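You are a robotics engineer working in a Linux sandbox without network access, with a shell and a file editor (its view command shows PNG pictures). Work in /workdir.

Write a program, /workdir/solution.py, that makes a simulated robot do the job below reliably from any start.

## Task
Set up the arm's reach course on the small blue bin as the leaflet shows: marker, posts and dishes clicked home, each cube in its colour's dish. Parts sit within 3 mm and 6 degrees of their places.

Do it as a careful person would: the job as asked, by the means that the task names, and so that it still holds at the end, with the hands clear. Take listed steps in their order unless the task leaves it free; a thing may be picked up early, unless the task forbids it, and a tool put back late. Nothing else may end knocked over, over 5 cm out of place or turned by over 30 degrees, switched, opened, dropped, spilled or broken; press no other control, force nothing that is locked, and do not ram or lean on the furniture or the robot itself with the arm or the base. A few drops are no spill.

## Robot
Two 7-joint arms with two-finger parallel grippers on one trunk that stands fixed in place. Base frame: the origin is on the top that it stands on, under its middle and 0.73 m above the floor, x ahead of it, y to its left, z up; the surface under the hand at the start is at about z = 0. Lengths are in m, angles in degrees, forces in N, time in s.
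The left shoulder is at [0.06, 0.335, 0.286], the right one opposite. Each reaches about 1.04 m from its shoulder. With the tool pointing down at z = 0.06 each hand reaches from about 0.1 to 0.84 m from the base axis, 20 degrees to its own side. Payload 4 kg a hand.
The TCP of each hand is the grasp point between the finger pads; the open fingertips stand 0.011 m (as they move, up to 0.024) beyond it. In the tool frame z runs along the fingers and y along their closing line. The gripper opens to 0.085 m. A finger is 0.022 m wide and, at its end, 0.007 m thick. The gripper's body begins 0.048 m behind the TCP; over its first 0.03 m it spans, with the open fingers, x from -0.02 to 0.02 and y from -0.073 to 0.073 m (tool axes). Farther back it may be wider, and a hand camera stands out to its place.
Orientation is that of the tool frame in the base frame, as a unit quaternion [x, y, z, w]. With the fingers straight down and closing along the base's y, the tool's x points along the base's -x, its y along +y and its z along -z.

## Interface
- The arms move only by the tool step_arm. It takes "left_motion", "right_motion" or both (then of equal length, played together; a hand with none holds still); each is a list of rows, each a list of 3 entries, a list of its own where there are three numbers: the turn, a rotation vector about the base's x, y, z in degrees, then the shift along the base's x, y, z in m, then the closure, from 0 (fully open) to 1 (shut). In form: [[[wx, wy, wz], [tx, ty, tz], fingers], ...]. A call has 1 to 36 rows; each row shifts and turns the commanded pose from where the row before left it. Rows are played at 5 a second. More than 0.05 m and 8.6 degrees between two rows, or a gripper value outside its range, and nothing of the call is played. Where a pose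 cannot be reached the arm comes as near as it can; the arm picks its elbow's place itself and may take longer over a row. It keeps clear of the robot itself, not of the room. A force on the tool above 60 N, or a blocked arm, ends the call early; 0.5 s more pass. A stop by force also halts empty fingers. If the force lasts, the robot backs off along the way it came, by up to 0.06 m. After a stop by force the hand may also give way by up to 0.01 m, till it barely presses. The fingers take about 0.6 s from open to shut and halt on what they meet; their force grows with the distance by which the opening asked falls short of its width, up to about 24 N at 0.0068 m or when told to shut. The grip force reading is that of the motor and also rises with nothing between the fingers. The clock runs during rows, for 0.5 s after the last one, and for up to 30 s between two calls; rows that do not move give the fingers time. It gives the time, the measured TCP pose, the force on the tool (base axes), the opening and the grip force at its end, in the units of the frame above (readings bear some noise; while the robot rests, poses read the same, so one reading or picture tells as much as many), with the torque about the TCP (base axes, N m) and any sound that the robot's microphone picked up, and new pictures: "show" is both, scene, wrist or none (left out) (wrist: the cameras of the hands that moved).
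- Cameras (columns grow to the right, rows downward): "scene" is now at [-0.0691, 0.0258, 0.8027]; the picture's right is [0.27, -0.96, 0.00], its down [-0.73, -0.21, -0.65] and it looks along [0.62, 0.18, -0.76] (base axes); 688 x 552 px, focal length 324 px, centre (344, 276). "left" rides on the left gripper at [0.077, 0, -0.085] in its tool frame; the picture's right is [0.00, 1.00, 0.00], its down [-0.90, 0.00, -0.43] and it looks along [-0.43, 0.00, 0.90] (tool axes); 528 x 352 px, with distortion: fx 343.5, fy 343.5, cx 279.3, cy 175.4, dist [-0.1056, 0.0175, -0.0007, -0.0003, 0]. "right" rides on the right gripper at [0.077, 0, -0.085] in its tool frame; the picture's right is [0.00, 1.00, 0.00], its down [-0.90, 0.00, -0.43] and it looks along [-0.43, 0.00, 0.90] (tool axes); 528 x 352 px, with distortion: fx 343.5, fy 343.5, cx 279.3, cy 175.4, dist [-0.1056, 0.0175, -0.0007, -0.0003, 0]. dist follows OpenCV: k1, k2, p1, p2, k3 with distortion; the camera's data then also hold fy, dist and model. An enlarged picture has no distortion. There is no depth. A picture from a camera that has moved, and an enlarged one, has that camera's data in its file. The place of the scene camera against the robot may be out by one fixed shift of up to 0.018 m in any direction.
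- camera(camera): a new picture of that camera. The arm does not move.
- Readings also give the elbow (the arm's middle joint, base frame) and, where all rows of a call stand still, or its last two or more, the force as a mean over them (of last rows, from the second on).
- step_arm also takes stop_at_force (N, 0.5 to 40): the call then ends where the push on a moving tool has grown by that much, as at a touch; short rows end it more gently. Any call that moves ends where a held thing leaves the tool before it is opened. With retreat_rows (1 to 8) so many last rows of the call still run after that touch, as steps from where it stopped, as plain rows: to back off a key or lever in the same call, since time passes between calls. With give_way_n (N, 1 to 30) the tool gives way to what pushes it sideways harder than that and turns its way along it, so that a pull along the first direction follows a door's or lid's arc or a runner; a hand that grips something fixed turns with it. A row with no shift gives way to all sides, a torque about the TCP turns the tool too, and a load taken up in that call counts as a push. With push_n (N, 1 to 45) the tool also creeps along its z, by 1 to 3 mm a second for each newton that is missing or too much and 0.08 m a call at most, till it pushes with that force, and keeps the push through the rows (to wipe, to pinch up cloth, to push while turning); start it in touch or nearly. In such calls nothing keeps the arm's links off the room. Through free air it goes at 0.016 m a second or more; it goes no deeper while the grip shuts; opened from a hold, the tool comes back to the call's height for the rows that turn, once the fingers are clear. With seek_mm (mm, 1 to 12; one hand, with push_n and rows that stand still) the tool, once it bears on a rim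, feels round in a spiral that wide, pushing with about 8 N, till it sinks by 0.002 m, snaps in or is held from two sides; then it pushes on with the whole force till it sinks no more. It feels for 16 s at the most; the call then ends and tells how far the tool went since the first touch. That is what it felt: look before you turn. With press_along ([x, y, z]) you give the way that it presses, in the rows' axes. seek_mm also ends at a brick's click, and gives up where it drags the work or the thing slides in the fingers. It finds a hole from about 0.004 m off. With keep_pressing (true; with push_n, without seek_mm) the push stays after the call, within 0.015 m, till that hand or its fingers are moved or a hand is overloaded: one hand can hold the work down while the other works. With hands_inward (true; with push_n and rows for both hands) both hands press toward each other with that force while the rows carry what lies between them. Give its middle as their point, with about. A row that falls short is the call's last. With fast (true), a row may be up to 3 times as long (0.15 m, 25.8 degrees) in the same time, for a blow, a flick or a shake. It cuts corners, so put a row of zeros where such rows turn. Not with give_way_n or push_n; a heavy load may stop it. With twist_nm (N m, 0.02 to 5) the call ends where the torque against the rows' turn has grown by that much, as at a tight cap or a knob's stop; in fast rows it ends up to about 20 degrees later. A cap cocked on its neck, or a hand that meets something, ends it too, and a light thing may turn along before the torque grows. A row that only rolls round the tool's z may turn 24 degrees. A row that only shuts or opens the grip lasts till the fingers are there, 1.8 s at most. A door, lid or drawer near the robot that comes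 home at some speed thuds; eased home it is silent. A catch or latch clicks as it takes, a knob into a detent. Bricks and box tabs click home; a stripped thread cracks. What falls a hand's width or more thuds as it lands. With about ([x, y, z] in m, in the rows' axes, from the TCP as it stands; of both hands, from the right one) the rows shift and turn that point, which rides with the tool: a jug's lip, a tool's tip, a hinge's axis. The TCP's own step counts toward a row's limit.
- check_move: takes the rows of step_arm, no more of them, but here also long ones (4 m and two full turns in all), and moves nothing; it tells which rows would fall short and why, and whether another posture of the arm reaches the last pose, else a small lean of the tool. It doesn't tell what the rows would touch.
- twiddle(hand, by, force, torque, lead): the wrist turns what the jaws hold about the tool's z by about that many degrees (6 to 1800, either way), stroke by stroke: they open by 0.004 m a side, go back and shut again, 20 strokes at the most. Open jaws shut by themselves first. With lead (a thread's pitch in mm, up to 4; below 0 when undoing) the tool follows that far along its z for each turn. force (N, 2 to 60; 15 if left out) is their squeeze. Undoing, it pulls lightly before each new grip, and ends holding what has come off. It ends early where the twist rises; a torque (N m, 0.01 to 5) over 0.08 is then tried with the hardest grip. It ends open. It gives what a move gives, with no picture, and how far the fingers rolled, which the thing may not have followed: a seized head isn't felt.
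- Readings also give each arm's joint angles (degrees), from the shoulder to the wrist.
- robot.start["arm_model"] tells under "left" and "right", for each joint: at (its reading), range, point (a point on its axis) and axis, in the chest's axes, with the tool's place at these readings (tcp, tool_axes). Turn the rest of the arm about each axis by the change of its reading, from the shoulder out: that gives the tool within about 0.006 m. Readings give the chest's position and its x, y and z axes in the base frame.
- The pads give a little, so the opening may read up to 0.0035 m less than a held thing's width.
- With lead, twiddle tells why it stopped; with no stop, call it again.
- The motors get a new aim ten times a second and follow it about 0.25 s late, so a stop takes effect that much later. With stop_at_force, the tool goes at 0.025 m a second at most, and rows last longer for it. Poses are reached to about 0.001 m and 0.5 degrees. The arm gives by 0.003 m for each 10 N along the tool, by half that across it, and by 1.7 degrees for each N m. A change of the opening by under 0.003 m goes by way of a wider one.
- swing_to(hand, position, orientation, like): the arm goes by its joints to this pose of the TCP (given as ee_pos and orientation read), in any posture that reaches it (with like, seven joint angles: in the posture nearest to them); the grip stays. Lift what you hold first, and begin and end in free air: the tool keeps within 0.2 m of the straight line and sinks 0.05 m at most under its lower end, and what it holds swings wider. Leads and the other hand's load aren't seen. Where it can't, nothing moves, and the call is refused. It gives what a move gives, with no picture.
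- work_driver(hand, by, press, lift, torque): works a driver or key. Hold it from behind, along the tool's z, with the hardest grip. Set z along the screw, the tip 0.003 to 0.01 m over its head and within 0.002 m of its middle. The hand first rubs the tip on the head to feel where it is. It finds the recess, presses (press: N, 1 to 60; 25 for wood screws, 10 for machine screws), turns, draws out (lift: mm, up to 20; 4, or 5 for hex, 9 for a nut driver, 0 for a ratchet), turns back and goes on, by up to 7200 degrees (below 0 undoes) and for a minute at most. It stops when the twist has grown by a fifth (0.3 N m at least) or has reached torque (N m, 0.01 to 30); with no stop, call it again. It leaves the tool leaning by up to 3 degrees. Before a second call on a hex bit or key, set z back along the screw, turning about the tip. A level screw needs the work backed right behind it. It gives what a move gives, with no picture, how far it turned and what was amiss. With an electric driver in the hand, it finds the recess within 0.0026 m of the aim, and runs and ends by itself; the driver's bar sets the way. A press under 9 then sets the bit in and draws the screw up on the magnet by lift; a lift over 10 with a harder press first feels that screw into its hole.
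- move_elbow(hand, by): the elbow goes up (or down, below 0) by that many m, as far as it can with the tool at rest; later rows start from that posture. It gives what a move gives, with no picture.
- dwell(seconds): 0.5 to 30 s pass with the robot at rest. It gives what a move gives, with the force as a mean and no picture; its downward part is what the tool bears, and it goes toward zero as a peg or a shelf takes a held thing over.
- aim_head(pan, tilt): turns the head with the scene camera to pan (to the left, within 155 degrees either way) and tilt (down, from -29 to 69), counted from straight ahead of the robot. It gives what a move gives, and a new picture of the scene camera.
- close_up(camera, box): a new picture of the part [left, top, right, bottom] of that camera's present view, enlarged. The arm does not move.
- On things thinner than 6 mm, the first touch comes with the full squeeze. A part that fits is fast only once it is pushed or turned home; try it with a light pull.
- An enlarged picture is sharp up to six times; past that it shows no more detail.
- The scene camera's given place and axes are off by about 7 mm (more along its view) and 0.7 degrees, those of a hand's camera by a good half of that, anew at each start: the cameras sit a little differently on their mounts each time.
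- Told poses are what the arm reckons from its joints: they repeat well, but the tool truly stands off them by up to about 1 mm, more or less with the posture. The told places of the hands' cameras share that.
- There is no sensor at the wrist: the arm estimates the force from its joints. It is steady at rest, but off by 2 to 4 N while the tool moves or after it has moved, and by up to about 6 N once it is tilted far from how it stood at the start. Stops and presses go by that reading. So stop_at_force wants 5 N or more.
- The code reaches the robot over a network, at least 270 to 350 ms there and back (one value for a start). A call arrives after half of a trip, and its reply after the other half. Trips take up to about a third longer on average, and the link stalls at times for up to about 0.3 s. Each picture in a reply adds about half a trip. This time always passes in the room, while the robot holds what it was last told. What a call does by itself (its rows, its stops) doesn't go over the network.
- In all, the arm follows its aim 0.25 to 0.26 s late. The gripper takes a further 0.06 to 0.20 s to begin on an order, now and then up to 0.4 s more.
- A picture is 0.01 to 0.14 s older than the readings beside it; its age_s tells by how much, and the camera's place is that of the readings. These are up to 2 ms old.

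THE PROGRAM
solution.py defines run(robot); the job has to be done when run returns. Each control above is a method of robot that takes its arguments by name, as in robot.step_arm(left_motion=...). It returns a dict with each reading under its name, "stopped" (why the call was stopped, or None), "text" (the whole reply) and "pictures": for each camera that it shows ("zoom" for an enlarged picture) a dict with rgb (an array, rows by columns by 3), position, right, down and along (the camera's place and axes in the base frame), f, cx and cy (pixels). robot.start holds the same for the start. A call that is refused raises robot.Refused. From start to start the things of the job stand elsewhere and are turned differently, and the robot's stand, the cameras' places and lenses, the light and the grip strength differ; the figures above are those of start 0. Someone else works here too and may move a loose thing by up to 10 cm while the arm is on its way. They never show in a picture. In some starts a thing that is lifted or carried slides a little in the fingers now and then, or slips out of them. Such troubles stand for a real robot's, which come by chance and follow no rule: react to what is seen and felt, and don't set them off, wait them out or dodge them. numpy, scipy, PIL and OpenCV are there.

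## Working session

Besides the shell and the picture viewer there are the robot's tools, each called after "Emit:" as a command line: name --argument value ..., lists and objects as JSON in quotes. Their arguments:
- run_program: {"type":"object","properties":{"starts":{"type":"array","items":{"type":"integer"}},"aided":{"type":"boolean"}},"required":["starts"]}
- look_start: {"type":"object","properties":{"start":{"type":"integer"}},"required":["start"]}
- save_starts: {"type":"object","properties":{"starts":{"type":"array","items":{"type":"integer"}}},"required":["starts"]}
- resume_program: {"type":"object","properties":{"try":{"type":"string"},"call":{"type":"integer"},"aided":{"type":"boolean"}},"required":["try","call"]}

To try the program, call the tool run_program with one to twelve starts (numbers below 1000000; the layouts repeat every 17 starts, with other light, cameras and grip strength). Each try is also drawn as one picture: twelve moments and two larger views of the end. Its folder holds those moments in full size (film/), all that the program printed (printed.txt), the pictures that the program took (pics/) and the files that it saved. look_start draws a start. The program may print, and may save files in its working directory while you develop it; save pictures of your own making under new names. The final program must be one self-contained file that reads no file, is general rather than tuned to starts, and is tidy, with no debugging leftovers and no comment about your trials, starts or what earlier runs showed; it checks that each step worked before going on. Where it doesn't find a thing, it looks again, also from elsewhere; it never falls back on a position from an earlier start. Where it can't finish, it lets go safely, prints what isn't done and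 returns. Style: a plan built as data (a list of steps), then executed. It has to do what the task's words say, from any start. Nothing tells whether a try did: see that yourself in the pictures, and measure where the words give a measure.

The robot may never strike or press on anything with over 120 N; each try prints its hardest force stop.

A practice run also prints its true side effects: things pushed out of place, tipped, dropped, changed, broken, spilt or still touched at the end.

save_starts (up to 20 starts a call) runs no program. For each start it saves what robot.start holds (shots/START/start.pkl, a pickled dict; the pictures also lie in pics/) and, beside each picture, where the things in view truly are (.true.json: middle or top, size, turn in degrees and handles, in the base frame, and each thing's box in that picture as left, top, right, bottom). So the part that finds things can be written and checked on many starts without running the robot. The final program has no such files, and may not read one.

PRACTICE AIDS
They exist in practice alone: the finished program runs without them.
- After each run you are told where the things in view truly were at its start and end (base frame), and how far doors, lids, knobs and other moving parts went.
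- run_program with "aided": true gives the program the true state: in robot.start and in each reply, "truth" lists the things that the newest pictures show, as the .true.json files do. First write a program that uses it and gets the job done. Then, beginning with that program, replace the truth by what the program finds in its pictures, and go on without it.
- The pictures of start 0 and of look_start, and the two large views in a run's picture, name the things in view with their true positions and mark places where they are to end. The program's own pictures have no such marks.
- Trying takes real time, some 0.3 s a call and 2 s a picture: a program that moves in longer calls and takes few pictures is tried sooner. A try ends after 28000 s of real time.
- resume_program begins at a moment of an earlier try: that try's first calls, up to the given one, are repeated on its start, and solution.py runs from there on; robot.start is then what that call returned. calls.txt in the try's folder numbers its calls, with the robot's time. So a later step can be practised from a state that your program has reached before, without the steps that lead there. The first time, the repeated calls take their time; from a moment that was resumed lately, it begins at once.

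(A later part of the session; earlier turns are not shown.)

```bash
cd /workdir; ls; wc -l src/*; cat src/10_head.py
```

```text
pics
runs
shots
solution.py
src
src_v1
src_v2
src_v3
src_v4
src_v5
src_v6
src_v6a
src_v7
src_v8
src_v8a
start0
tools
view
   405 src/10_head.py
   505 src/20_see.py
   473 src/30_plan.py
   148 src/40_move.py
   600 src/50_job.py
   147 src/90_dev.py
  2278 total
"""Sets up the reach course on the small blue bin.

The job is a list of steps (build_plan) that Job carries out. Every part is found by fitting its shape
to the hand camera's pictures, and is checked after the grip, over its place and after the release.
Poses are 4 x 4 matrices in the base frame; a part's own frame has its origin in the middle of its
lower end and z along its axis. Lengths are in m.
"""
import itertools
from collections import namedtuple

import cv2
import numpy as np
from scipy.optimize import least_squares
from scipy.sparse.csgraph import dijkstra
from scipy.spatial import Delaunay
from scipy.spatial.distance import cdist
from scipy.spatial.transform import Rotation

# The leaflet's course: (column, row) of each hole, counted from the plate's middle by a reader who has
# the yellow stripe nearest. Columns grow to the right, rows away from the stripe.
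MARKER_HOLE = (1, -2)
POST_HOLES = {"yellow": (-1, -1), "green": (1, 0), "orange": (-1, 1), "pink": (0, 2)}
TOLERANCE, TURN_TOLERANCE = 0.003, 6

# The kit's measures.
PITCH = np.array([0.045, 0.046])
HOLES = np.array([[i * PITCH[0], j * PITCH[1], 0] for i in range(-1, 2) for j in range(-2, 3)])
PLATE_TOP, RIM_TOP, LID_FLOOR, HOLDER_TOP = 0.133, 0.128, 0.117, 0.018
STRIPE = np.array([[x, y, 0] for x in np.linspace(-0.066, 0.066, 11) for y in (-0.121, -0.111, -0.101)])
BIN_HALF, PLATE_HALF = (0.111, 0.165), (0.066, 0.121)
PEG, PIN, DISH_FLOOR, DISH_TOP, CUBE = 0.012, 0.010, 0.018, 0.024, 0.031
POST_BODY = {"yellow": 0.028, "green": 0.042, "orange": 0.056, "pink": 0.070}
LEAFLET_HALF, LEAFLET_DEPTH, LEAFLET_TOP, LEAFLET_LEAN = 0.21, 0.195, 0.268, np.radians(27)

# Colours: hue and its tolerance (degrees), and the saturations at which a pixel begins to count,
# counts in full, and is too strong to count.
Colour = namedtuple("Colour", "hue tolerance faint full strong")
PLASTIC = {"yellow": Colour(50, 15, 0.25, 0.50, 2), "green": Colour(135, 32, 0.18, 0.38, 2),
           "orange": Colour(23, 14, 0.42, 0.60, 2), "pink": Colour(325, 30, 0.15, 0.32, 2)}
PAPER = {"yellow": Colour(49, 22, 0.10, 0.24, 0.68), "green": Colour(130, 40, 0.06, 0.15, 0.52),
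         "orange": Colour(25, 16, 0.12, 0.26, 0.68), "pink": Colour(330, 32, 0.08, 0.20, 2)}
WOOD, BLUE, WHITE = Colour(30, 16, 0.12, 0.24, 0.58), Colour(203, 20, 0.35, 0.55, 2), None

# The hand, in the tool frame.
FULL_OPENING, FINGER_HALF = 0.0853, 0.011
CAMERA_PLACE = np.array([0.077, 0, -0.085])
CAMERA_AXES = np.array([[0, 1, 0], [-0.9025, 0, -0.4307], [-0.4307, 0, 0.9025]]).T
TOOL_DOWN = np.diag([-1.0, 1.0, -1.0])
UP = np.array([0.0, 0.0, 1.0])
RANDOM = np.random.default_rng(0)

# The way to and from a part, how far the fingers open to let it go, and the tool's greatest lean (degrees).
LIFT, BACK, LET_GO, STEEPEST = 0.025, 0.075, 0.011, 70

# Square grips: how much wider than the part the fingers open, and how much higher than usual they take it.
# Rough grips, which only serve to fetch a part out of a corner, open by more.
Style = namedtuple("Style", "spare higher")
STYLES = (Style(0.016, 0), Style(0.009, 0.004))
ROUGH_SPARES = (0.012, 0.022, 0.032, 0.070)

# The tilts (degrees) at which a part that has fallen can lie on the level.
LYING = {"marker": (90, 47, 180), "post": (90,), "dish": (47, 180, 90), "cube": (), "holder": ()}

# The levels on which a part with a peg can stand, and how deep it is sunk in them.
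STANDS = ((0, 0), (HOLDER_TOP, PEG), (HOLDER_TOP, 0), (LID_FLOOR, 0), (PLATE_TOP, PEG), (PLATE_TOP, 0))

# Forces (N) that feel for a seat, that find a peg's hole, that click a part home and that overcome a stiff catch.
FEEL, PROBE, CLICK, STIFF = 6, 11, 17, 27

# Where a part is tried around its aim while it meets the rim of its seat: a honeycomb, from the middle outward.
NUDGES = sorted((0.0015 * np.array([i + j / 2, 0.866 * j])
                 for i in range(-2, 3) for j in range(-2, 3) if abs(i + j) <= 2),
                key=lambda nudge: np.hypot(nudge[0], 1.1 * nudge[1]))

# Scores of a sighting: enough to follow a known part, to take it for found, to stop looking for it,
# and to be certain of the way up in which it rests.
FOLLOWED, FOUND, SURE, CERTAIN = 0.30, 0.42, 0.60, 0.78


class Setback(Exception):
    """An attempt that did not work out and may be tried again."""


# ---------------------------------------------------------------- geometry

def unit(vector):
    vector = np.asarray(vector, float)
    return vector / np.maximum(np.linalg.norm(vector, axis=-1, keepdims=True), 1e-12)


def wrap(angle):
    return (angle + np.pi) % (2 * np.pi) - np.pi


def ramp(value, low, high):
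    return np.clip((value - low) / (high - low), 0, 1)


def make_pose(rotation=np.eye(3), place=(0, 0, 0)):
    rotation, place = np.asarray(rotation, float), np.asarray(place, float)
    pose = np.zeros(np.broadcast_shapes(rotation.shape[:-2], place.shape[:-1]) + (4, 4))
    pose[..., :3, :3], pose[..., :3, 3], pose[..., 3, 3] = rotation, place, 1
    return pose


def turn(axis, angle):
    """Rotation matrices about 'x', 'y' or 'z' for angles (radians) of any shape."""
    angle = np.asarray(angle, float)
    vectors = angle.reshape(-1, 1) * np.eye(3)["xyz".index(axis)]
    return Rotation.from_rotvec(vectors).as_matrix().reshape(angle.shape + (3, 3))


def level_pose(x, y, z, yaw):
    return make_pose(turn("z", yaw), np.stack(np.broadcast_arrays(x, y, z), -1))


def yaw_of(pose):
    return np.arctan2(pose[..., 1, 0], pose[..., 0, 0])


def tilt_of(pose):
    return np.degrees(np.arccos(np.clip(pose[..., 2, 2], -1, 1)))


def shifted(pose, by):
    return make_pose(pose[..., :3, :3], pose[..., :3, 3] + by)


def to_world(pose, points):
    """Points of a frame in the base frame; several poses give one set of points each."""
    place = pose[..., :3, 3] if pose.ndim == 2 else pose[..., None, :3, 3]
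    return np.asarray(points) @ pose[..., :3, :3].swapaxes(-1, -2) + place


def to_local(pose, points):
    return (np.asarray(points) - pose[:3, 3]) @ pose[:3, :3]


def beyond(*excesses):
    """The signed distance from a shape, given how far points lie past its faces in square directions."""
    return np.sqrt(sum(np.maximum(excess, 0) ** 2 for excess in excesses)) + np.minimum(np.maximum.reduce(excesses), 0)


class Round:
    """Cylinders (bottom, top, radius) on one axis. The second is the body, with rings drawn on its top."""

    def __init__(self, *cylinders, rings=()):
        self.cylinders, self.rings = cylinders, rings
        self.low, self.high, self.radius = cylinders[min(1, len(cylinders) - 1)]
        self.middle = np.array([0, 0, (self.low + self.high) / 2])
        self.height = cylinders[-1][1]
        self.spins = np.radians(np.arange(0, 360, 15))

    def distance(self, points):
        radial = np.hypot(points[..., 0], points[..., 1])
        return np.minimum.reduce([beyond(radial - radius, np.abs(points[..., 2] - (low + high) / 2) - (high - low) / 2)
                                  for low, high, radius in self.cylinders])

    def edges(self, eye):
        """Points on the edges as seen from eye, the edges' directions, and which belong to the body."""
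        found = []
        circles = [(z, radius, index == 1) for index, (low, high, radius) in enumerate(self.cylinders)
                   for z in (low, high) if index == 1 or z in (0, self.height)]
        for z, radius, body in circles + [(self.high, radius, True) for radius in self.rings]:
            for angle in np.linspace(0, 2 * np.pi, int(10 + 1300 * radius), endpoint=False):
                cos, sin = np.cos(angle), np.sin(angle)
                found.append((radius * cos, radius * sin, z, -sin, cos, 0, body))
        for index, (low, high, radius) in enumerate(self.cylinders):
            if np.hypot(*eye[:2]) > radius:
                half = np.arccos(radius / np.hypot(*eye[:2]))
                for angle in np.arctan2(eye[1], eye[0]) + np.array([-half, half]):
                    found += [(radius * np.cos(angle), radius * np.sin(angle), z, 0, 0, 1, index == 1)
                              for z in np.arange(low + 0.0015, high - 0.001, 0.0025)]
        found = np.array(found)
        return found[:, :3], found[:, 3:6], found[:, 6] > 0


class Block:
    """A box that stands on its origin."""

    def __init__(self, half_x, half_y, height):
        self.half = np.array([half_x, half_y, height / 2])
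        self.low, self.high, self.radius, self.height = 0.0, height, half_x, height
        self.middle = np.array([0, 0, height / 2])
        self.spins = np.radians(np.arange(0, 360, 90))

    def distance(self, points):
        return beyond(*(np.abs(points[..., k] - self.middle[k]) - self.half[k] for k in range(3)))

    def edges(self, eye):
        points, directions = [], []
        for axis in range(3):
            for signs in itertools.product((-1, 1), repeat=2):
                for along in np.linspace(-0.75, 0.75, int(5 + 120 * self.half[axis])):
                    points.append(np.insert(np.array(signs, float), axis, along) * self.half + self.middle)
                    directions.append(np.eye(3)[axis])
        return np.array(points), np.array(directions), np.ones(len(points), bool)


class Balls:
    def __init__(self, centres, radii):
        self.centres, self.radii = centres, radii

    def distance(self, points):
        return (cdist(points.reshape(-1, 3), self.centres) - self.radii).min(1).reshape(points.shape[:-1])


class Tub:
    """The bin: rounded, narrower below and recessed at its sides, with a rim round its lid and a latch at each end."""

    @staticmethod
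    def distance(points):
        x, y, z = np.abs(points[..., 0]), np.abs(points[..., 1]), points[..., 2]
        taper = 0.004 + (0.017 + 0.004 * (y < 0.055)) * ramp(z, 0.1, 0)
        rim, wall = (beyond(x - BIN_HALF[0] + inset + radius, y - BIN_HALF[1] + inset + radius) - radius
                     for inset, radius in ((0, 0.035), (taper, 0.030)))
        return np.minimum.reduce([beyond(wall, z - LID_FLOOR),
                                  beyond(np.abs(rim + 0.01) - 0.01, np.abs(z - RIM_TOP + 0.012) - 0.012),
                                  beyond(x - 0.04, y - BIN_HALF[1] - 0.012, np.abs(z - 0.105) - 0.012)])


class Easel:
    """The leaflet on its stand: x along its lower edge, y from that edge to the back."""

    @staticmethod
    def distance(points):
        x, y, z = np.moveaxis(points, -1, 0)
        face = z * np.sin(LEAFLET_LEAN) - y * np.cos(LEAFLET_LEAN)
        return np.maximum.reduce([face, np.abs(x) - LEAFLET_HALF, y - LEAFLET_DEPTH, z - LEAFLET_TOP])

    @staticmethod
    def on_sheet(spots):
        across, up = np.moveaxis(np.asarray(spots, float), -1, 0)
        return np.stack([across, up * np.sin(LEAFLET_LEAN), up * np.cos(LEAFLET_LEAN)], -1)


class Part:
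    """A thing on the table. A part of the course also knows what carries it, and where."""

    def __init__(self, name, kind, shape, colour, base=None, seat=(0, 0, 0)):
        self.name, self.kind, self.shape, self.colour = name, kind, shape, colour
        self.base, self.seat = base, np.array(seat, float)
        self.width = CUBE if kind == "cube" else 2 * shape.radius
        self.pegged = kind in ("marker", "post")
        self.entry = {"dish": PIN, "cube": DISH_TOP - DISH_FLOOR}.get(kind, PEG)
        self.pose = None
        self.score = 0.0
        self.last_place = None
        self.ruled_out = []
        self.failed_picks = []
        self.attempts = 0
        self.vain_searches = 0
        self.propped = False
        self.seated = False
        self.home = False

    @property
    def middle(self):
        return to_world(self.pose, self.shape.middle)

    @property
    def strayed(self):
        """Whether the part has ever been lost or let go, so that it may lie any way up."""
        return self.last_place is not None

    @property
    def credible(self):
        """Whether the sighting is good enough for a grip: a clear one, or a faint one near where the part strayed."""
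        near = self.score > 0 and self.strayed and np.linalg.norm(self.middle - self.last_place) < 0.15
        return self.score > SURE or near

    def flipped(self, pose):
        """The pose with the part end for end and its body where it was."""
        return pose @ make_pose(turn("y", np.pi), 2 * self.shape.middle)

    def overlaps(self, other):
        return self.shape.distance(to_local(self.pose, other.middle)) < 0.5 * other.shape.radius

    def lose(self, last_pose, still_in_the_way=False):
        """Notes that the part has to be looked for. Its last pose may stay as something to keep clear of."""
        self.last_place = to_world(last_pose, self.shape.middle)
        self.pose = last_pose if still_in_the_way else None
        self.score, self.seated, self.home = 0.0, False, False

    def forget(self, mistaken_pose=None):
        """Drops a sighting that has not held up. Where it was shown to be mistaken, the part isn't sought again."""
        if mistaken_pose is not None:
            self.ruled_out.append(to_world(mistaken_pose, self.shape.middle))
        self.pose, self.score = None, 0.0


def build_kit():
    """The course's parts by name, in the order of the leaflet's steps, the low ones first."""
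    peg = (0, PEG, 0.005)
    marker = Round(peg, (PEG, 0.030, 0.016), rings=(0.0112, 0.0051))
    dish = Round((0, 0.015, 0.013), (0.015, DISH_TOP, 0.0265), rings=(0.0235,))
    cube = Block(0.015, 0.015, CUBE)
    posts, dishes, cubes = [], [], []
    for colour, hole in POST_HOLES.items():
        top = PEG + POST_BODY[colour]
        post = Round(peg, (PEG, top, 0.0075), (top, top + PIN, 0.004))
        posts.append(Part(f"{colour} post", "post", post, PLASTIC[colour], None, (*PITCH * hole, -PEG)))
        dishes.append(Part(f"{colour} dish", "dish", dish, PLASTIC[colour], posts[-1], (0, 0, top)))
        cubes.append(Part(f"{colour} cube", "cube", cube, PAPER[colour], dishes[-1], (0, 0, DISH_FLOOR)))
    first = Part("start marker", "marker", marker, WHITE, None, (*PITCH * MARKER_HOLE, -PEG))
    return {part.name: part for part in [first] + posts + dishes + cubes}


# Margin is the least gap that the hand keeps; the fingertips may come that near a floor without cost.
Obstacle = namedtuple("Obstacle", "shape pose margin floor")
TABLE = Obstacle(Block(3, 3, 0.5), make_pose(place=(0, 0, -0.5)), 0.001, True)
LOW_AIR = Obstacle(Block(3, 3, 0.555), make_pose(place=(0, 0, -0.5)), 0, False)
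UNSEEN = Obstacle(Block(3, 3, 0.5 + LEAFLET_TOP), make_pose(place=(0, 0, -0.5)), 0, False)
STAND = [Obstacle(Block(0.095, 0.035, 0.125), make_pose(place=(-0.03, 0, 0)), 0.005, False),
         Obstacle(Block(0.055, 0.055, 0.07), np.eye(4), 0.003, False),
         Obstacle(Block(0.03, 0.018, 0.68), make_pose(turn("y", -0.19), (0, 0, 0.1)), 0.010, False),
         Obstacle(Block(0.09, 0.09, 0.22), make_pose(place=(-0.10, 0, 0.70)), 0.015, False)]


class World:
    """What is known of the room."""

    def __init__(self, parts):
        self.parts = parts
        self.plate = None
        self.leaflet = None
        self.holder = Part("post holder", "holder", Block(0.024, 0.140, HOLDER_TOP), WOOD)
        self.arm_bases = []
        self.stay_high = True
        self.table_spots = []

    def move_plate(self, pose):
        """Takes a new pose of the plate; what sits on it goes along."""
        for part in self.parts.values():
            if part.seated:
                part.pose = pose @ np.linalg.inv(self.plate) @ part.pose
        self.plate = pose

    def goal(self, part):
        """The part's place as the leaflet has it."""
        return (self.plate if part.base is None else self.goal(part.base)) @ make_pose(place=part.seat)

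    def landing(self, part):
        """The part's place on what carries it, as that stands now."""
        base = self.plate if part.base is None else part.base.pose
        return make_pose(self.plate[:3, :3], to_world(base, part.seat))

    def offset(self, part):
        """How far the part is from its place: the shift of its middle, and its turn in degrees."""
        error = np.linalg.inv(self.goal(part)) @ part.pose
        twist = abs(np.degrees(wrap(4 * yaw_of(error))) / 4) * (part.kind == "cube")
        return np.linalg.norm(to_world(error, part.shape.middle) - part.shape.middle), np.hypot(tilt_of(error), twist)

    def fixtures(self, without=None):
        """The obstacles that stay where they are: the robot's stand, the bin, the leaflet and the course so far."""
        found = STAND + self.arm_bases
        if self.leaflet is not None:
            found.append(Obstacle(Easel, self.leaflet, 0.008, False))
        if self.plate is not None:
            foot = shifted(self.plate, -UP * self.plate[2, 3])
            found.append(Obstacle(Block(*PLATE_HALF, self.plate[2, 3]), foot, 0.001, True))
            found.append(Obstacle(Tub, foot, 0.001, False))
        for part in [self.holder] + [part for part in self.parts.values() if part.home]:
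            if part.pose is not None and part is not without:
                carries = part is self.holder or (without is not None and part is without.base)
                found.append(Obstacle(part.shape, part.pose, 0.001 if carries else 0.002, carries))
        return found

    def things(self, without=None):
        """The fixtures and the loose parts."""
        return self.fixtures(without) + [Obstacle(part.shape, part.pose, 0.002, False) for part in self.parts.values()
                                         if part.pose is not None and not part.home and part is not without]

    def obstacles(self, arm, without=None):
        """All that an arm has to keep clear of."""
        return [UNSEEN if self.stay_high else TABLE, arm.other_arm] + self.things(without)

    def on_known_table(self, points):
        """Whether the points lie among spots where something has been seen to stand."""
        return Delaunay(np.array(self.table_spots)[:, :2]).find_simplex(points[..., :2]) >= 0

    def floor(self, points):
        """The height of what lies under the points. Those that are low enough may be under the bin's rim."""
        points = np.asarray(points, float)
        height = np.zeros(points.shape[:-1])
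        tiers = [(self.holder.pose, self.holder.shape.half[:2], HOLDER_TOP),
                 (self.plate, BIN_HALF, LID_FLOOR), (self.plate, PLATE_HALF, PLATE_TOP)]
        for pose, half, top in tiers:
            if pose is not None:
                over = (np.abs(to_local(pose, points)[..., :2]) < half).all(-1) & (points[..., 2] > top - 0.02)
                height = np.where(over, top, height)
        return height


def gap(obstacles, points):
    return np.minimum.reduce([item.shape.distance(to_local(item.pose, points)) for item in obstacles])


def hidden(obstacles, points, eye, depth=0.001):
    """Whether an obstacle stands between each of the points and the eye."""
    steps = np.concatenate([np.arange(0.0005, 0.03, 0.004), np.arange(0.03, 0.35, 0.009)])
    steps = np.minimum(steps, np.linalg.norm(eye - points, axis=-1)[..., None])
    lines = points[..., None, :] + steps[..., None] * unit(eye - points)[..., None, :]
    return (gap(obstacles, lines) < -depth).any(-1)
```

```bash
cd /workdir; cat src/50_job.py
```

```text
# ---------------------------------------------------------------- the job

class Job:
    """Carries out the steps of the plan."""

    def __init__(self, robot):
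        self.world = World(build_kit())
        self.hands = Hands(robot, self.world)
        self.way_back = None
        self.inspected = False

    # Getting to know the table

    def find_bin(self):
        """Finds the plate with the head camera, parking the arms where they are in the way."""
        hands = self.hands
        aims = [None] + [(pan, tilt) for tilt in (50, 66) for pan in (15, 55, -25, -65)]
        for parked, tries in ((hands.arms[1], aims[:1]), (hands.arms[0], aims)):
            hands.select(parked)
            hands.park()
            for aim in tries:
                reply = hands.call("aim_head", pan=aim[0], tilt=aim[1]) if aim else hands.call("camera", camera="scene")
                self.world.plate = self.plate_in_scene(View(reply["pictures"]["scene"]))
                if self.world.plate is not None:
                    hands.select(hands.arms[0])
                    return
        raise Setback("the peg plate was not found")

    def plate_in_scene(self, view):
        blue = blur(np.float32(likeness(view.hsv, BLUE)), 0.08 * view.focal)
        for pixel in peaks(blue, 0.15 * view.focal, 0.08, 4):
            near = view.on_level(pixel, PLATE_TOP)
            half = np.minimum(np.array([0.30, 0.24]) * view.scale(near), view.size / 2)
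            middle = np.clip(pixel, half, view.size - half)
            if np.hypot(*near[:2]) < 1.2:
                box = [int(edge) for edge in (*middle - half, *middle + half)]
                zoom = self.hands.call("close_up", camera="scene", box=box)["pictures"]["zoom"]
                plate = find_plate(View(zoom, cast=view.cast), near)
                if plate is not None:
                    return plate
        return None

    def find_leaflet(self):
        """Finds the leaflet's stand, the one tall thing near the bin. Till then the hand stays above its height."""
        world = self.world
        self.use(min(self.hands.arms, key=lambda arm: np.linalg.norm(arm.shoulder - world.plate[:3, 3])), False)
        spread = np.array([[x, y, 0] for x in (-0.2, -0.1, 0, 0.1, 0.2) for y in (-0.08, 0, 0.08)])
        best_pose, best_score = None, 1.2
        for tried, bearing in enumerate(np.radians([0, 25, -25, 90, -90, 180])):
            if best_score > 2 or (best_pose is not None and tried >= 3):
                break
            frame = world.plate @ make_pose(turn("z", bearing)) @ make_pose(place=(0, 0.38, -0.02))
            view = self.hands.look_at(frame[:3, 3], 0.48, to_world(frame, spread), facing=unit(UP - frame[:3, 1]))
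            pose, score = (None, 0) if view is None else find_leaflet(view)
            if score > best_score:
                best_pose, best_score = pose, score
        world.leaflet, world.stay_high = best_pose, False

    def use(self, arm, calibrated=True):
        """Changes to an arm. Its camera is measured against the plate's holes before its first work."""
        if arm is not self.hands.arm:
            self.hands.park()
            self.hands.select(arm)
        if calibrated and not arm.calibrated:
            self.calibrate()

    def calibrate(self):
        sightings, tools = [], []
        for distance in (0.36, 0.27, 0.22, 0.30, 0.24, 0.28, 0.33):
            view = self.view_plate(distance, tools)
            tools.append(self.hands.tool)
            holes, pixels = match_holes(view, self.world.plate)
            if len(holes) >= 6:
                sightings.append((view, holes, pixels))
            if len(sightings) >= 4:
                plate, mount, misfit = adjust(sightings, self.world.plate, with_mount=True)
                if misfit < 0.6:
                    self.hands.arm.mount, self.hands.arm.calibrated = mount, True
                    self.world.move_plate(plate)
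                    return
                sightings.pop(0)
        raise Setback("the hand camera could not be measured against the plate")

    def view_plate(self, distance, earlier=()):
        """Takes a view of the whole plate and finds the plate in it anew."""
        plate = self.world.plate
        points = to_world(plate, np.concatenate([HOLES, STRIPE[4::12]]) + 0.003 * UP)
        view = self.hands.look_at(plate[:3, 3], distance, points, earlier=earlier)
        if view is None:
            raise Setback("the hand camera cannot be brought over the plate")
        found = find_plate(view, plate[:3, 3]) if distance > 0.3 else None
        if found is not None:
            self.world.move_plate(found)
        return view

    def check_plate(self, view):
        """Brings the plate's pose up to date from the holes in a view. The fewer they are, the less it may change."""
        holes, pixels = match_holes(view, self.world.plate)
        if len(holes) < 2:
            return False
        plate, _, misfit = adjust([(view, holes, pixels)], self.world.plate)
        change = np.linalg.norm(to_world(plate, holes) - to_world(self.world.plate, holes), axis=1).mean()
        if misfit > 1 or change > 0.002 * len(holes):
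            return False
        self.world.move_plate(plate)
        return True

    def find_parts(self):
        world = self.world
        self.use(self.hands.arm)
        self.search([world.holder, *world.parts.values()], world.plate[:3, 3], 0.38, 10)
        corners = [(x * 0.08, y * 0.14, 0) for x in (-1, 1) for y in (-1, 1)]
        world.table_spots += [*to_world(world.plate, corners), *(arm.shoulder for arm in self.hands.arms)]

    def search(self, wanted, centre, spread, views):
        """Looks around a centre, each time where most is still unseen, till the wanted parts are found."""
        world, hands = self.world, self.hands
        cells, fixtures = table_cells(world) + 0.012 * UP, world.fixtures()
        corners = cells[:, None] + 0.02 * np.array([[1, 0, 0], [-1, 0, 0], [0, 1, 0], [0, -1, 0]])
        covered, room = gap(fixtures, corners) < 0.005, gap(fixtures, cells)
        weights = np.exp(-(np.linalg.norm((cells - centre)[:, :2], axis=1) / spread) ** 2) * (room > 0.005)
        weights *= cells[:, 2] < LID_FLOOR if len(wanted) > 1 else np.where(room < 0.03, 3, 1)
        neighbours = ramp(cdist(cells, cells), 0.17, 0.08)
        for _ in range(3 * views):
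            if views == 0 or all(part.score > SURE for part in wanted):
                break
            best = (neighbours @ weights).argmax()
            near = np.linalg.norm(cells - cells[best], axis=1) < 0.3
            view = hands.look_at(cells[best], 0.38, cells[near], weights[near])
            weights *= 1 - 0.5 * neighbours[best]
            if view is not None:
                views -= 1
                self.notice(view)
                shown = view.shows(view.project(corners), 5) & ~hidden(fixtures, corners, view.eye)
                weights[(shown | covered).all(1) & (np.linalg.norm(cells - view.eye, axis=1) < 0.6)] *= 0.04

    def notice(self, view, target=None):
        """Brings the loose parts up to date with a view. Where two claim one spot, the newer or better fit has it."""
        world = self.world
        loose = [part for part in (world.holder, *world.parts.values()) if not part.home]
        fits = {part: self.track(view, part, 0.55 if part is target else 0.85) for part in loose}
        for part in loose:
            known = min(part.score, max(fits[part] + 0.07, SURE)) if part is target else part.score
            if known < (0.9 if target is None else CERTAIN if part is target else SURE) and not part.seated:
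                seen, propped = spot(view, world, part, world.fixtures(without=part))
                if seen.score > max(known + 0.03, FOUND):
                    part.pose, part.score, part.propped, fits[part] = seen.pose, seen.score, propped, seen.score
        placed = sorted((part for part in world.parts.values() if part.pose is not None),
                        key=lambda part: (part.seated, max(fits.get(part, 0), SURE), part.score))
        for worse, better in itertools.combinations(placed, 2):
            if worse.pose is not None and not worse.seated and (worse.overlaps(better) or better.overlaps(worse)):
                worse.forget()
        world.table_spots += [part.middle for part in placed if part.score > SURE]

    def track(self, view, part, plain):
        """Measures a known part anew and tells how well it fits. It is gone if missing from a plain enough view."""
        if part.score == 0 or np.linalg.norm(part.middle - view.eye) > 0.55:
            return 0.0
        obstacles = self.world.things(without=part)
        share = visible_share(view, part, part.pose, obstacles)
        if share < plain - 0.15:
            return 0.0
        seen = (seated_fit if part.seated else follow)(view, self.world, part, obstacles)
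        if seen.score > FOLLOWED:
            part.pose, part.score = seen.pose, max(part.score, seen.score * seen.alone, FOLLOWED)
        elif share > plain and part.credible:
            part.lose(part.pose, still_in_the_way=part.score > SURE)
        elif share > plain:
            part.forget()
        return seen.score * seen.alone

    def locate(self, part):
        """Looks for a part whose pose isn't known: first where it was last, then farther around."""
        if part.score == 0 and part.strayed:
            self.search([part], part.last_place, 0.15, 6)
        for arm in sorted(self.hands.arms, key=lambda arm: arm is not self.hands.arm):
            if part.score == 0 and part.vain_searches < 4:
                self.use(arm)
                self.search([part], self.world.plate[:3, 3], 0.45, 10)
        if part.score == 0:
            part.vain_searches += 1
            part.ruled_out.clear()
            part.last_place = part.last_place if part.strayed else self.world.plate[:3, 3]
            raise Setback(f"the {part.name} was not found")

    # Putting a part in its place

    def install(self, part):
        """Puts a part in its place, if what carries it is there. One that ends well off the middle is set right."""
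        if part.home or not (part.base is None or part.base.home):
            return
        self.inspected = False
        part.attempts += 1
        for allowed in (0.55 * TOLERANCE, 0.8 * TOLERANCE, TOLERANCE):
            self.take(part)
            self.seat(part)
            if self.check(part, self.hands.look(), allowed):
                return
        raise Setback(f"the {part.name} is not home")

    def take(self, part):
        """Gets the part into a grip that fits its place, setting it down on the way where that is needed."""
        for _ in range(4):
            move = self.fetch(part)
            if move.place is None:
                return
            self.set_down(part, move)
        raise Setback(f"the {part.name} could not be taken so that it fits")

    def choose_move(self, part):
        """The best way to take the part. It has a place only where the part first has to be set down elsewhere."""
        move = (self.onward_move(part, part.pose, part.propped) or self.clearing_move(part, square_picks)
                or self.clearing_move(part, rough_picks, end_picks))
        if move is None or (move.cost > 11 and move.jaws.open > move.jaws.shut + STYLES[0].spare):
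            move = self.shoving_move(part) or move
        if move is not None:
            return move
        for other in self.world.parts.values():
            if other.score == 0:
                other.forget()
        if part.score > SURE:
            part.lose(part.pose, still_in_the_way=True)
        else:
            part.forget(part.pose)
        raise Setback(f"the {part.name} cannot be reached")

    def onward_move(self, part, pose, propped=False):
        """The move that takes an upright part from a pose to its place, or sets another more upright; or None."""
        world, picks = self.world, self.picks(part, pose, square_picks)
        if tilt_of(pose) < 10 and not propped:
            move = direct_move(picks, world, part)
            return move and move._replace(place=None)
        moves = side_moves(picks, world, part, set_down_rotations(part, tilt_of(pose) - 25))
        return next((move for move in moves[:6] if can_carry(move, world, part)), None)

    def clearing_move(self, part, *finders):
        """A move that sets the part down elsewhere as it is, if possible where it can be taken onward; or None."""
        moves = side_moves(self.picks(part, part.pose, *finders), self.world, part, [part.pose[:3, :3]])
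        first = None
        for move in (move for move in moves[:24:2] if can_carry(move, self.world, part)):
            if self.onward_move(part, move.place @ move.grip):
                return move
            first = first or move
        return first

    def shoving_move(self, part):
        """A push that leaves the part where it can be gripped, or else in more room than it has now; or None."""
        things = self.world.things(without=part)
        best, best_room = None, gap(things, part.middle + 0.1 * UP)
        for move in self.picks(part, part.pose, shoves) if part.score > SURE else ():
            pose = move.place @ move.grip
            if self.picks(part, pose, square_picks):
                return move
            room = gap(things, to_world(pose, part.shape.middle) + 0.1 * UP)
            best, best_room = (move, room) if room > best_room else (best, best_room)
        return best

    def picks(self, part, pose, *finders):
        """The finders' ways to take a part with either arm; changing arms counts against a way."""
        hands, picks = self.hands, []
        for arm in hands.arms:
            extra = 0 if arm is hands.arm else 1.5 if arm.calibrated else 2.5
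            picks += [pick._replace(cost=pick.cost + extra)
                      for finder in finders for pick in finder(arm, self.world, part, hands.joints(arm), pose)]
        return sorted(picks, key=lambda pick: pick.cost)

    def fetch(self, part):
        """Grips the part, looking at it on the way since it may have been moved."""
        hands = self.hands
        for _ in range(5):
            self.locate(part)
            move = self.choose_move(part)
            self.use(move.arm)
            hands.set_opening(move.jaws.open)
            hands.travel(approach(move.pick)[-1])
            move = self.aim(part, move, 0.015)
            if move is None:
                continue
            part.failed_picks.append(move.pick)
            hands.reach(approach(move.pick)[2], touch=8)
            move = self.aim(part, move, 0.006)
            if move is None:
                part.failed_picks.pop()
                hands.glide(shifted(hands.tool, -BACK * hands.tool[:3, 2]))
                continue
            hands.reach(move.pick, touch=8)
            if move.jaws == SHUT:
                hands.glide(move.place, touch=8)
                part.lose(hands.tool @ move.grip, still_in_the_way=True)
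                hands.withdraw()
                continue
            self.grasp(part, move)
            part.failed_picks.clear()
            return move
        raise Setback(f"the {part.name} was not where it had been seen")

    def grasp(self, part, move):
        """Shuts the fingers. A grip that is to take the part to its place has to have its very width."""
        hands = self.hands
        hands.set_opening(0)
        if hands.opening < 0.004 or (move.place is None and not -0.005 < hands.opening - part.width < 0.004):
            part.lose(part.pose, still_in_the_way=True)
            raise Setback(f"the fingers missed the {part.name}")
        hands.held, hands.grip = part, np.linalg.inv(hands.tool) @ move.pick @ move.grip
        hands.grip[1, 3] = move.grip[1, 3] + np.median(hands.arm.grip_middles)
        self.way_back = move._replace(place=hands.tool, grip=hands.grip)
        if move.place is None:
            self.note_grip(part)

    def aim(self, part, move, limit):
        """Looks at the part and corrects the move; None if the part is off by more than limit or hemmed in.

        A move that only takes the part aside may do without a small correction for which there is no room.
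        """
        before, faint = part.pose, part.score <= SURE
        self.notice(self.hands.look(), part)
        if not part.credible:
            if faint:
                part.forget(before)
            return None
        change = part.pose @ np.linalg.inv(before)
        shift = np.linalg.norm((change @ move.pick - move.pick)[:3, 3])
        if shift > limit or np.trace(change[:3, :3]) < 2.9:
            return None
        loose = move.place is not None and shift < 0.004
        for pick, leeway in [(change @ move.pick, 0.002)] + [(move.pick, 0.003)] * int(loose):
            if can_serve(move._replace(pick=pick), self.world, part, leeway):
                return move._replace(pick=pick)
        return None

    def note_grip(self, part):
        """Measures where the part sits in the fingers before it is lifted, and makes sure of its colour."""
        hands = self.hands
        seen = held_fit(hands.look(), part, hands.tool @ hands.grip, (0.003, 0.001, 0, 0, 0, 0))
        if seen.tint < 0.3:
            hands.held = None
            part.forget(part.pose)
            raise Setback(f"what the fingers took is not the {part.name}")
        if seen.score > 0.5:
            hands.grip = np.linalg.inv(hands.tool) @ seen.pose
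            hands.arm.grip_middles.append(hands.grip[1, 3])
            hands.grip[1, 3] = np.median(hands.arm.grip_middles)

    def slide(self, part):
        """How far the part has slid down in the fingers since they took it."""
        hands = self.hands
        pose = hands.tool @ hands.grip
        seen = held_fit(hands.look(), part, pose, (0, 0.001, 0.004, 0, 10 * (part.kind == "dish"), 0))
        if tilt_of(np.linalg.inv(pose) @ seen.pose) > 8 or seen.score < 0.2:
            raise Setback(f"the {part.name} has turned in the fingers")
        return np.clip((pose - seen.pose)[2, 3], 0, 0.01) * (seen.score > FOUND)

    def set_down(self, part, move):
        """Carries the held part to the move's place on the table and leaves it there."""
        hands = self.hands
        hands.withdraw()
        hands.travel(approach(move.place)[-1])
        if not hands.glide(approach(move.place)[2], shifted(move.place, 0.008 * UP), touch=6):
            hands.push(move.place, FEEL)
        self.release(part, move.place @ move.grip)

    def release(self, part, pose):
        hands = self.hands
        part.pose, part.score, part.propped, hands.held = pose, FOLLOWED, False, None
        part.last_place = part.middle
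        hands.set_opening(max(part.width, hands.opening) + LET_GO)
        hands.withdraw()

    def seat(self, part):
        """Takes the held part to its place, puts it in, moves it to the middle of its play and lets go."""
        hands = self.hands
        if not part.seated:
            hands.withdraw()
            self.put_in(part, self.line_up(part))
        place = self.tool_for(part, self.world.goal(part), hands.tool)
        if np.hypot(*(place - hands.tool)[:2, 3]) > 0.001 or np.abs(place - hands.tool)[:3, :3].max() > 0.03:
            hands.glide(shifted(place, (hands.tool - place)[2, 3] * UP), touch=8, pace=0.002)
            hands.push(hands.tool, FEEL if part.kind == "cube" else CLICK)
        self.release(part, hands.tool @ hands.grip)

    def tool_for(self, part, pose, like):
        """The tool pose nearest to like that has the held part at a pose."""
        tools = spun(part, pose) @ np.linalg.inv(self.hands.grip)
        best = tools[np.einsum("nij,ij->n", tools[:, :3, :3], like[:3, :3]).argmax()]
        if isinstance(part.shape, Round):
            spin = yaw_of(like[:3, :3] @ best[:3, :3].T)
            best = pose @ make_pose(turn("z", spin)) @ np.linalg.inv(pose) @ best
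        return best

    def line_up(self, part):
        """Brings the held part just over its place. Gives the tool's pose for the part at home.

        Where too few of the plate's holes show on the way in, the plate is checked from higher up first.
        """
        hands, world, checked = self.hands, self.world, False
        for _ in range(3):
            moves = place_options(hands.present_move(), world, part, spun(part, world.landing(part)))
            if not moves:
                break
            hands.travel(approach(moves[0].place)[-1])
            view = hands.look()
            if not self.check_plate(view) and not checked:
                checked = self.check_plate(self.view_plate(0.36))
                continue
            if part.base is not None:
                self.measure(part.base, view, Obstacle(part.shape, hands.tool @ hands.grip, 0, False), least=0.8)
            place = self.realign(part, moves[0].place)
            if place is None:
                continue
            hands.reach(approach(place)[2], shifted(place, (part.entry + 0.010) * UP), touch=8)
            self.check_plate(hands.look())
            place = self.realign(part, place)
            if place is not None:
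                return place
            hands.withdraw()
        raise Setback(f"the {part.name} cannot be lined up with its place")

    def realign(self, part, place):
        """Corrects the place by what is now known of the course; None if it is out of reach from here."""
        hands, world = self.hands, self.world
        if hands.opening < part.width - 0.004:
            raise Setback(f"the {part.name} has slid to its thin end")
        corrected = self.tool_for(part, world.landing(part), place)
        move = hands.present_move()._replace(pick=corrected, jaws=jaws_for(part.width))
        near = np.hypot(*(corrected - place)[:2, 3]) < 0.02
        return corrected if near and can_serve(move, world, part, 0.0015) else None

    def put_in(self, part, place):
        """Lowers the part into its seat and clicks it home. While it meets the rim, it is lifted and tried anew."""
        hands = self.hands
        sideways = np.array([np.cross(place[:3, 1], UP), place[:3, 1]]) * (1, 1, 0)
        rim, entered = part.entry, part.entry - 0.003
        for tried, nudge in enumerate(NUDGES):
            aim = shifted(place, nudge @ sideways)
            over = shifted(aim, (rim + 0.004) * UP)
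            hands.glide(shifted(hands.tool, max((over - hands.tool)[2, 3], 0) * UP), over, touch=12)
            hands.push(aim, FEEL if not part.pegged else PROBE if tried else CLICK)
            height = (hands.tool - aim)[2, 3]
            rim = max(rim, height)
            if not part.seated and (height < entered or height - self.slide(part) < entered):
                self.press_home(part, aim)
            if part.seated:
                hands.grip = np.linalg.inv(shifted(aim, (hands.tool - aim)[2, 3] * UP)) @ place @ hands.grip
                return
            place = self.aim_anew(part, place)
        raise Setback(f"the {part.name} does not go into its seat")

    def aim_anew(self, part, place):
        """Corrects the place while the part rests on the rim. The bin may have moved, and a dish in the fingers."""
        hands, view = self.hands, self.hands.look()
        self.check_plate(view)
        landing, pose = self.world.landing(part), hands.tool @ hands.grip
        if part.kind == "dish":
            resting = shifted(pose, ((landing - pose)[2, 3] + part.entry) * UP)
            seen = held_fit(view, part, resting, (0.004, 0.001, 0, 0, 3, 0))
            if seen.score > SURE:
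                hands.grip = np.linalg.inv(hands.tool) @ shifted(pose, (seen.pose - pose)[:3, 3] * (1, 1, 0))
        return self.tool_for(part, landing, place)

    def press_home(self, part, place):
        """Presses a part that has entered its seat till it is heard to click. A cube just lies there.

        A post that had strayed and goes all the way down without a click is taken to be upside down.
        """
        hands = self.hands
        part.seated = part.kind == "cube"
        for force in (CLICK, STIFF):
            if not part.seated:
                hands.push(place, force)
        if part.seated or not part.pegged or (hands.tool - place)[2, 3] > 0.004:
            return
        if hands.tool[2, 3] - finger_reach(part.width) < PLATE_TOP + 0.003:
            self.grip_higher(part)
            hands.push(place, STIFF)
        if not part.seated:
            if part.kind == "post" and part.strayed:
                hands.grip = part.flipped(hands.grip)
            raise Setback(f"the {part.name} does not click")

    def grip_higher(self, part):
        """Takes a new grip on a part that stands in its hole, since the fingertips have met the plate."""
        hands = self.hands
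        hands.set_opening(part.width + LET_GO)
        hands.glide(shifted(hands.tool, 0.006 * UP))
        hands.set_opening(0)

    def measure(self, part, view, *covers, least=FOUND):
        """Measures a part at its place; tells whether the view shows it there."""
        obstacles = self.world.things(without=part) + list(covers)
        if visible_share(view, part, self.world.landing(part), obstacles) < 0.4:
            return False
        seen = seated_fit(view, self.world, part, obstacles)
        if seen.score < least:
            return False
        part.pose, part.score = seen.pose, seen.score
        return True

    def sits(self, part, view, allowed=TOLERANCE):
        return (part.seated and self.measure(part, view, least=SURE if part.kind == "cube" else FOUND)
                and (np.array(self.world.offset(part)) < (allowed, TURN_TOLERANCE)).all())

    def check(self, part, view=None, allowed=TOLERANCE):
        """Looks whether the part sits in its place: in the view given, and if need be from other sides."""
        hands, tools = self.hands, []
        part.score = 0.0
        while len(tools) < (3 if part.score == 0 else 2):
            if view is None:
                middle = to_world(self.world.goal(part), part.shape.middle)
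                view = hands.look_at(middle, 0.22, (middle + 0.02 * UP)[None], earlier=tools)
            tools.append(hands.tool)
            if view is not None:
                self.check_plate(view)
                if self.sits(part, view, allowed):
                    part.home = True
                    return True
            view = None
        part.home = False
        if part.score == 0:
            part.lose(part.pose, still_in_the_way=True)
        elif part.kind == "cube" and tilt_of(part.pose) > TURN_TOLERANCE / 2:
            part.seated = False
        return False

    def recover(self):
        """After a setback: sets down what is held, opens the fingers and gets clear."""
        hands, part = self.hands, self.hands.held
        if part is not None and part.seated:
            self.release(part, hands.tool @ hands.grip)
        elif part is not None:
            hands.withdraw()
            part.pose = hands.tool @ hands.grip
            rotations = [*set_down_rotations(part), part.pose[:3, :3]]
            self.set_down(part, (side_moves([hands.present_move()], self.world, part, rotations) + [self.way_back])[0])
        elif hands.tool[2, 3] < 0.25:
            hands.set_opening(hands.opening + LET_GO)
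            hands.withdraw()

    # Finishing

    def inspect(self):
        """Looks over the course if it has changed. A part not seen in place gets a closer look, as does its base."""
        world = self.world
        placed = [part for part in world.parts.values() if part.home]
        if self.inspected:
            return
        view = self.view_plate(0.31)
        self.check_plate(view)
        for part in placed:
            if not any(other.base is part for other in placed) and not self.sits(part, view):
                while part is not None and not self.check(part) and not part.seated:
                    part = part.base
        self.inspected = True

    def park(self):
        self.hands.park()


Step = namedtuple("Step", "title action arguments tries essential")


def build_plan(parts):
    """The leaflet's steps in their order. Within a step, a part that failed is tried again after the others."""
    def placing(kind, tries):
        return [Step(f"put in the {part.name}", Job.install, (part,), tries, False)
                for part in parts.values() if part.kind == kind]

    kinds = ("marker", "post", "dish", "cube")
    building = [step for kind in kinds for step in placing(kind, 4) + placing(kind, 3)]
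    mending = [Step("inspect the course", Job.inspect, (), 2, False),
               *(step for kind in kinds for step in placing(kind, 3))]
    return [Step("find the bin", Job.find_bin, (), 2, True),
            Step("find the leaflet's stand", Job.find_leaflet, (), 2, True),
            Step("find the parts", Job.find_parts, (), 2, True),
            *building, *mending, *mending,
            Step("take the hand away", Job.park, (), 2, False)]


def execute(job, step):
    """Carries out a step, recovering after each setback. Tells whether it worked."""
    for _ in range(step.tries):
        try:
            step.action(job, *step.arguments)
            return True
        except Exception as trouble:
            print(f"{step.title}: {trouble}")
        try:
            job.recover()
        except Exception as trouble:
            print(f"getting clear: {trouble}")
    return False


def run(robot):
    job = Job(robot)
    for step in build_plan(job.world.parts):
        if not execute(job, step) and step.essential:
            break
    missing = [part.name for part in job.world.parts.values() if not part.home]
    print("Not done: " + ", ".join(missing) if missing else "The course is set up.")
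```

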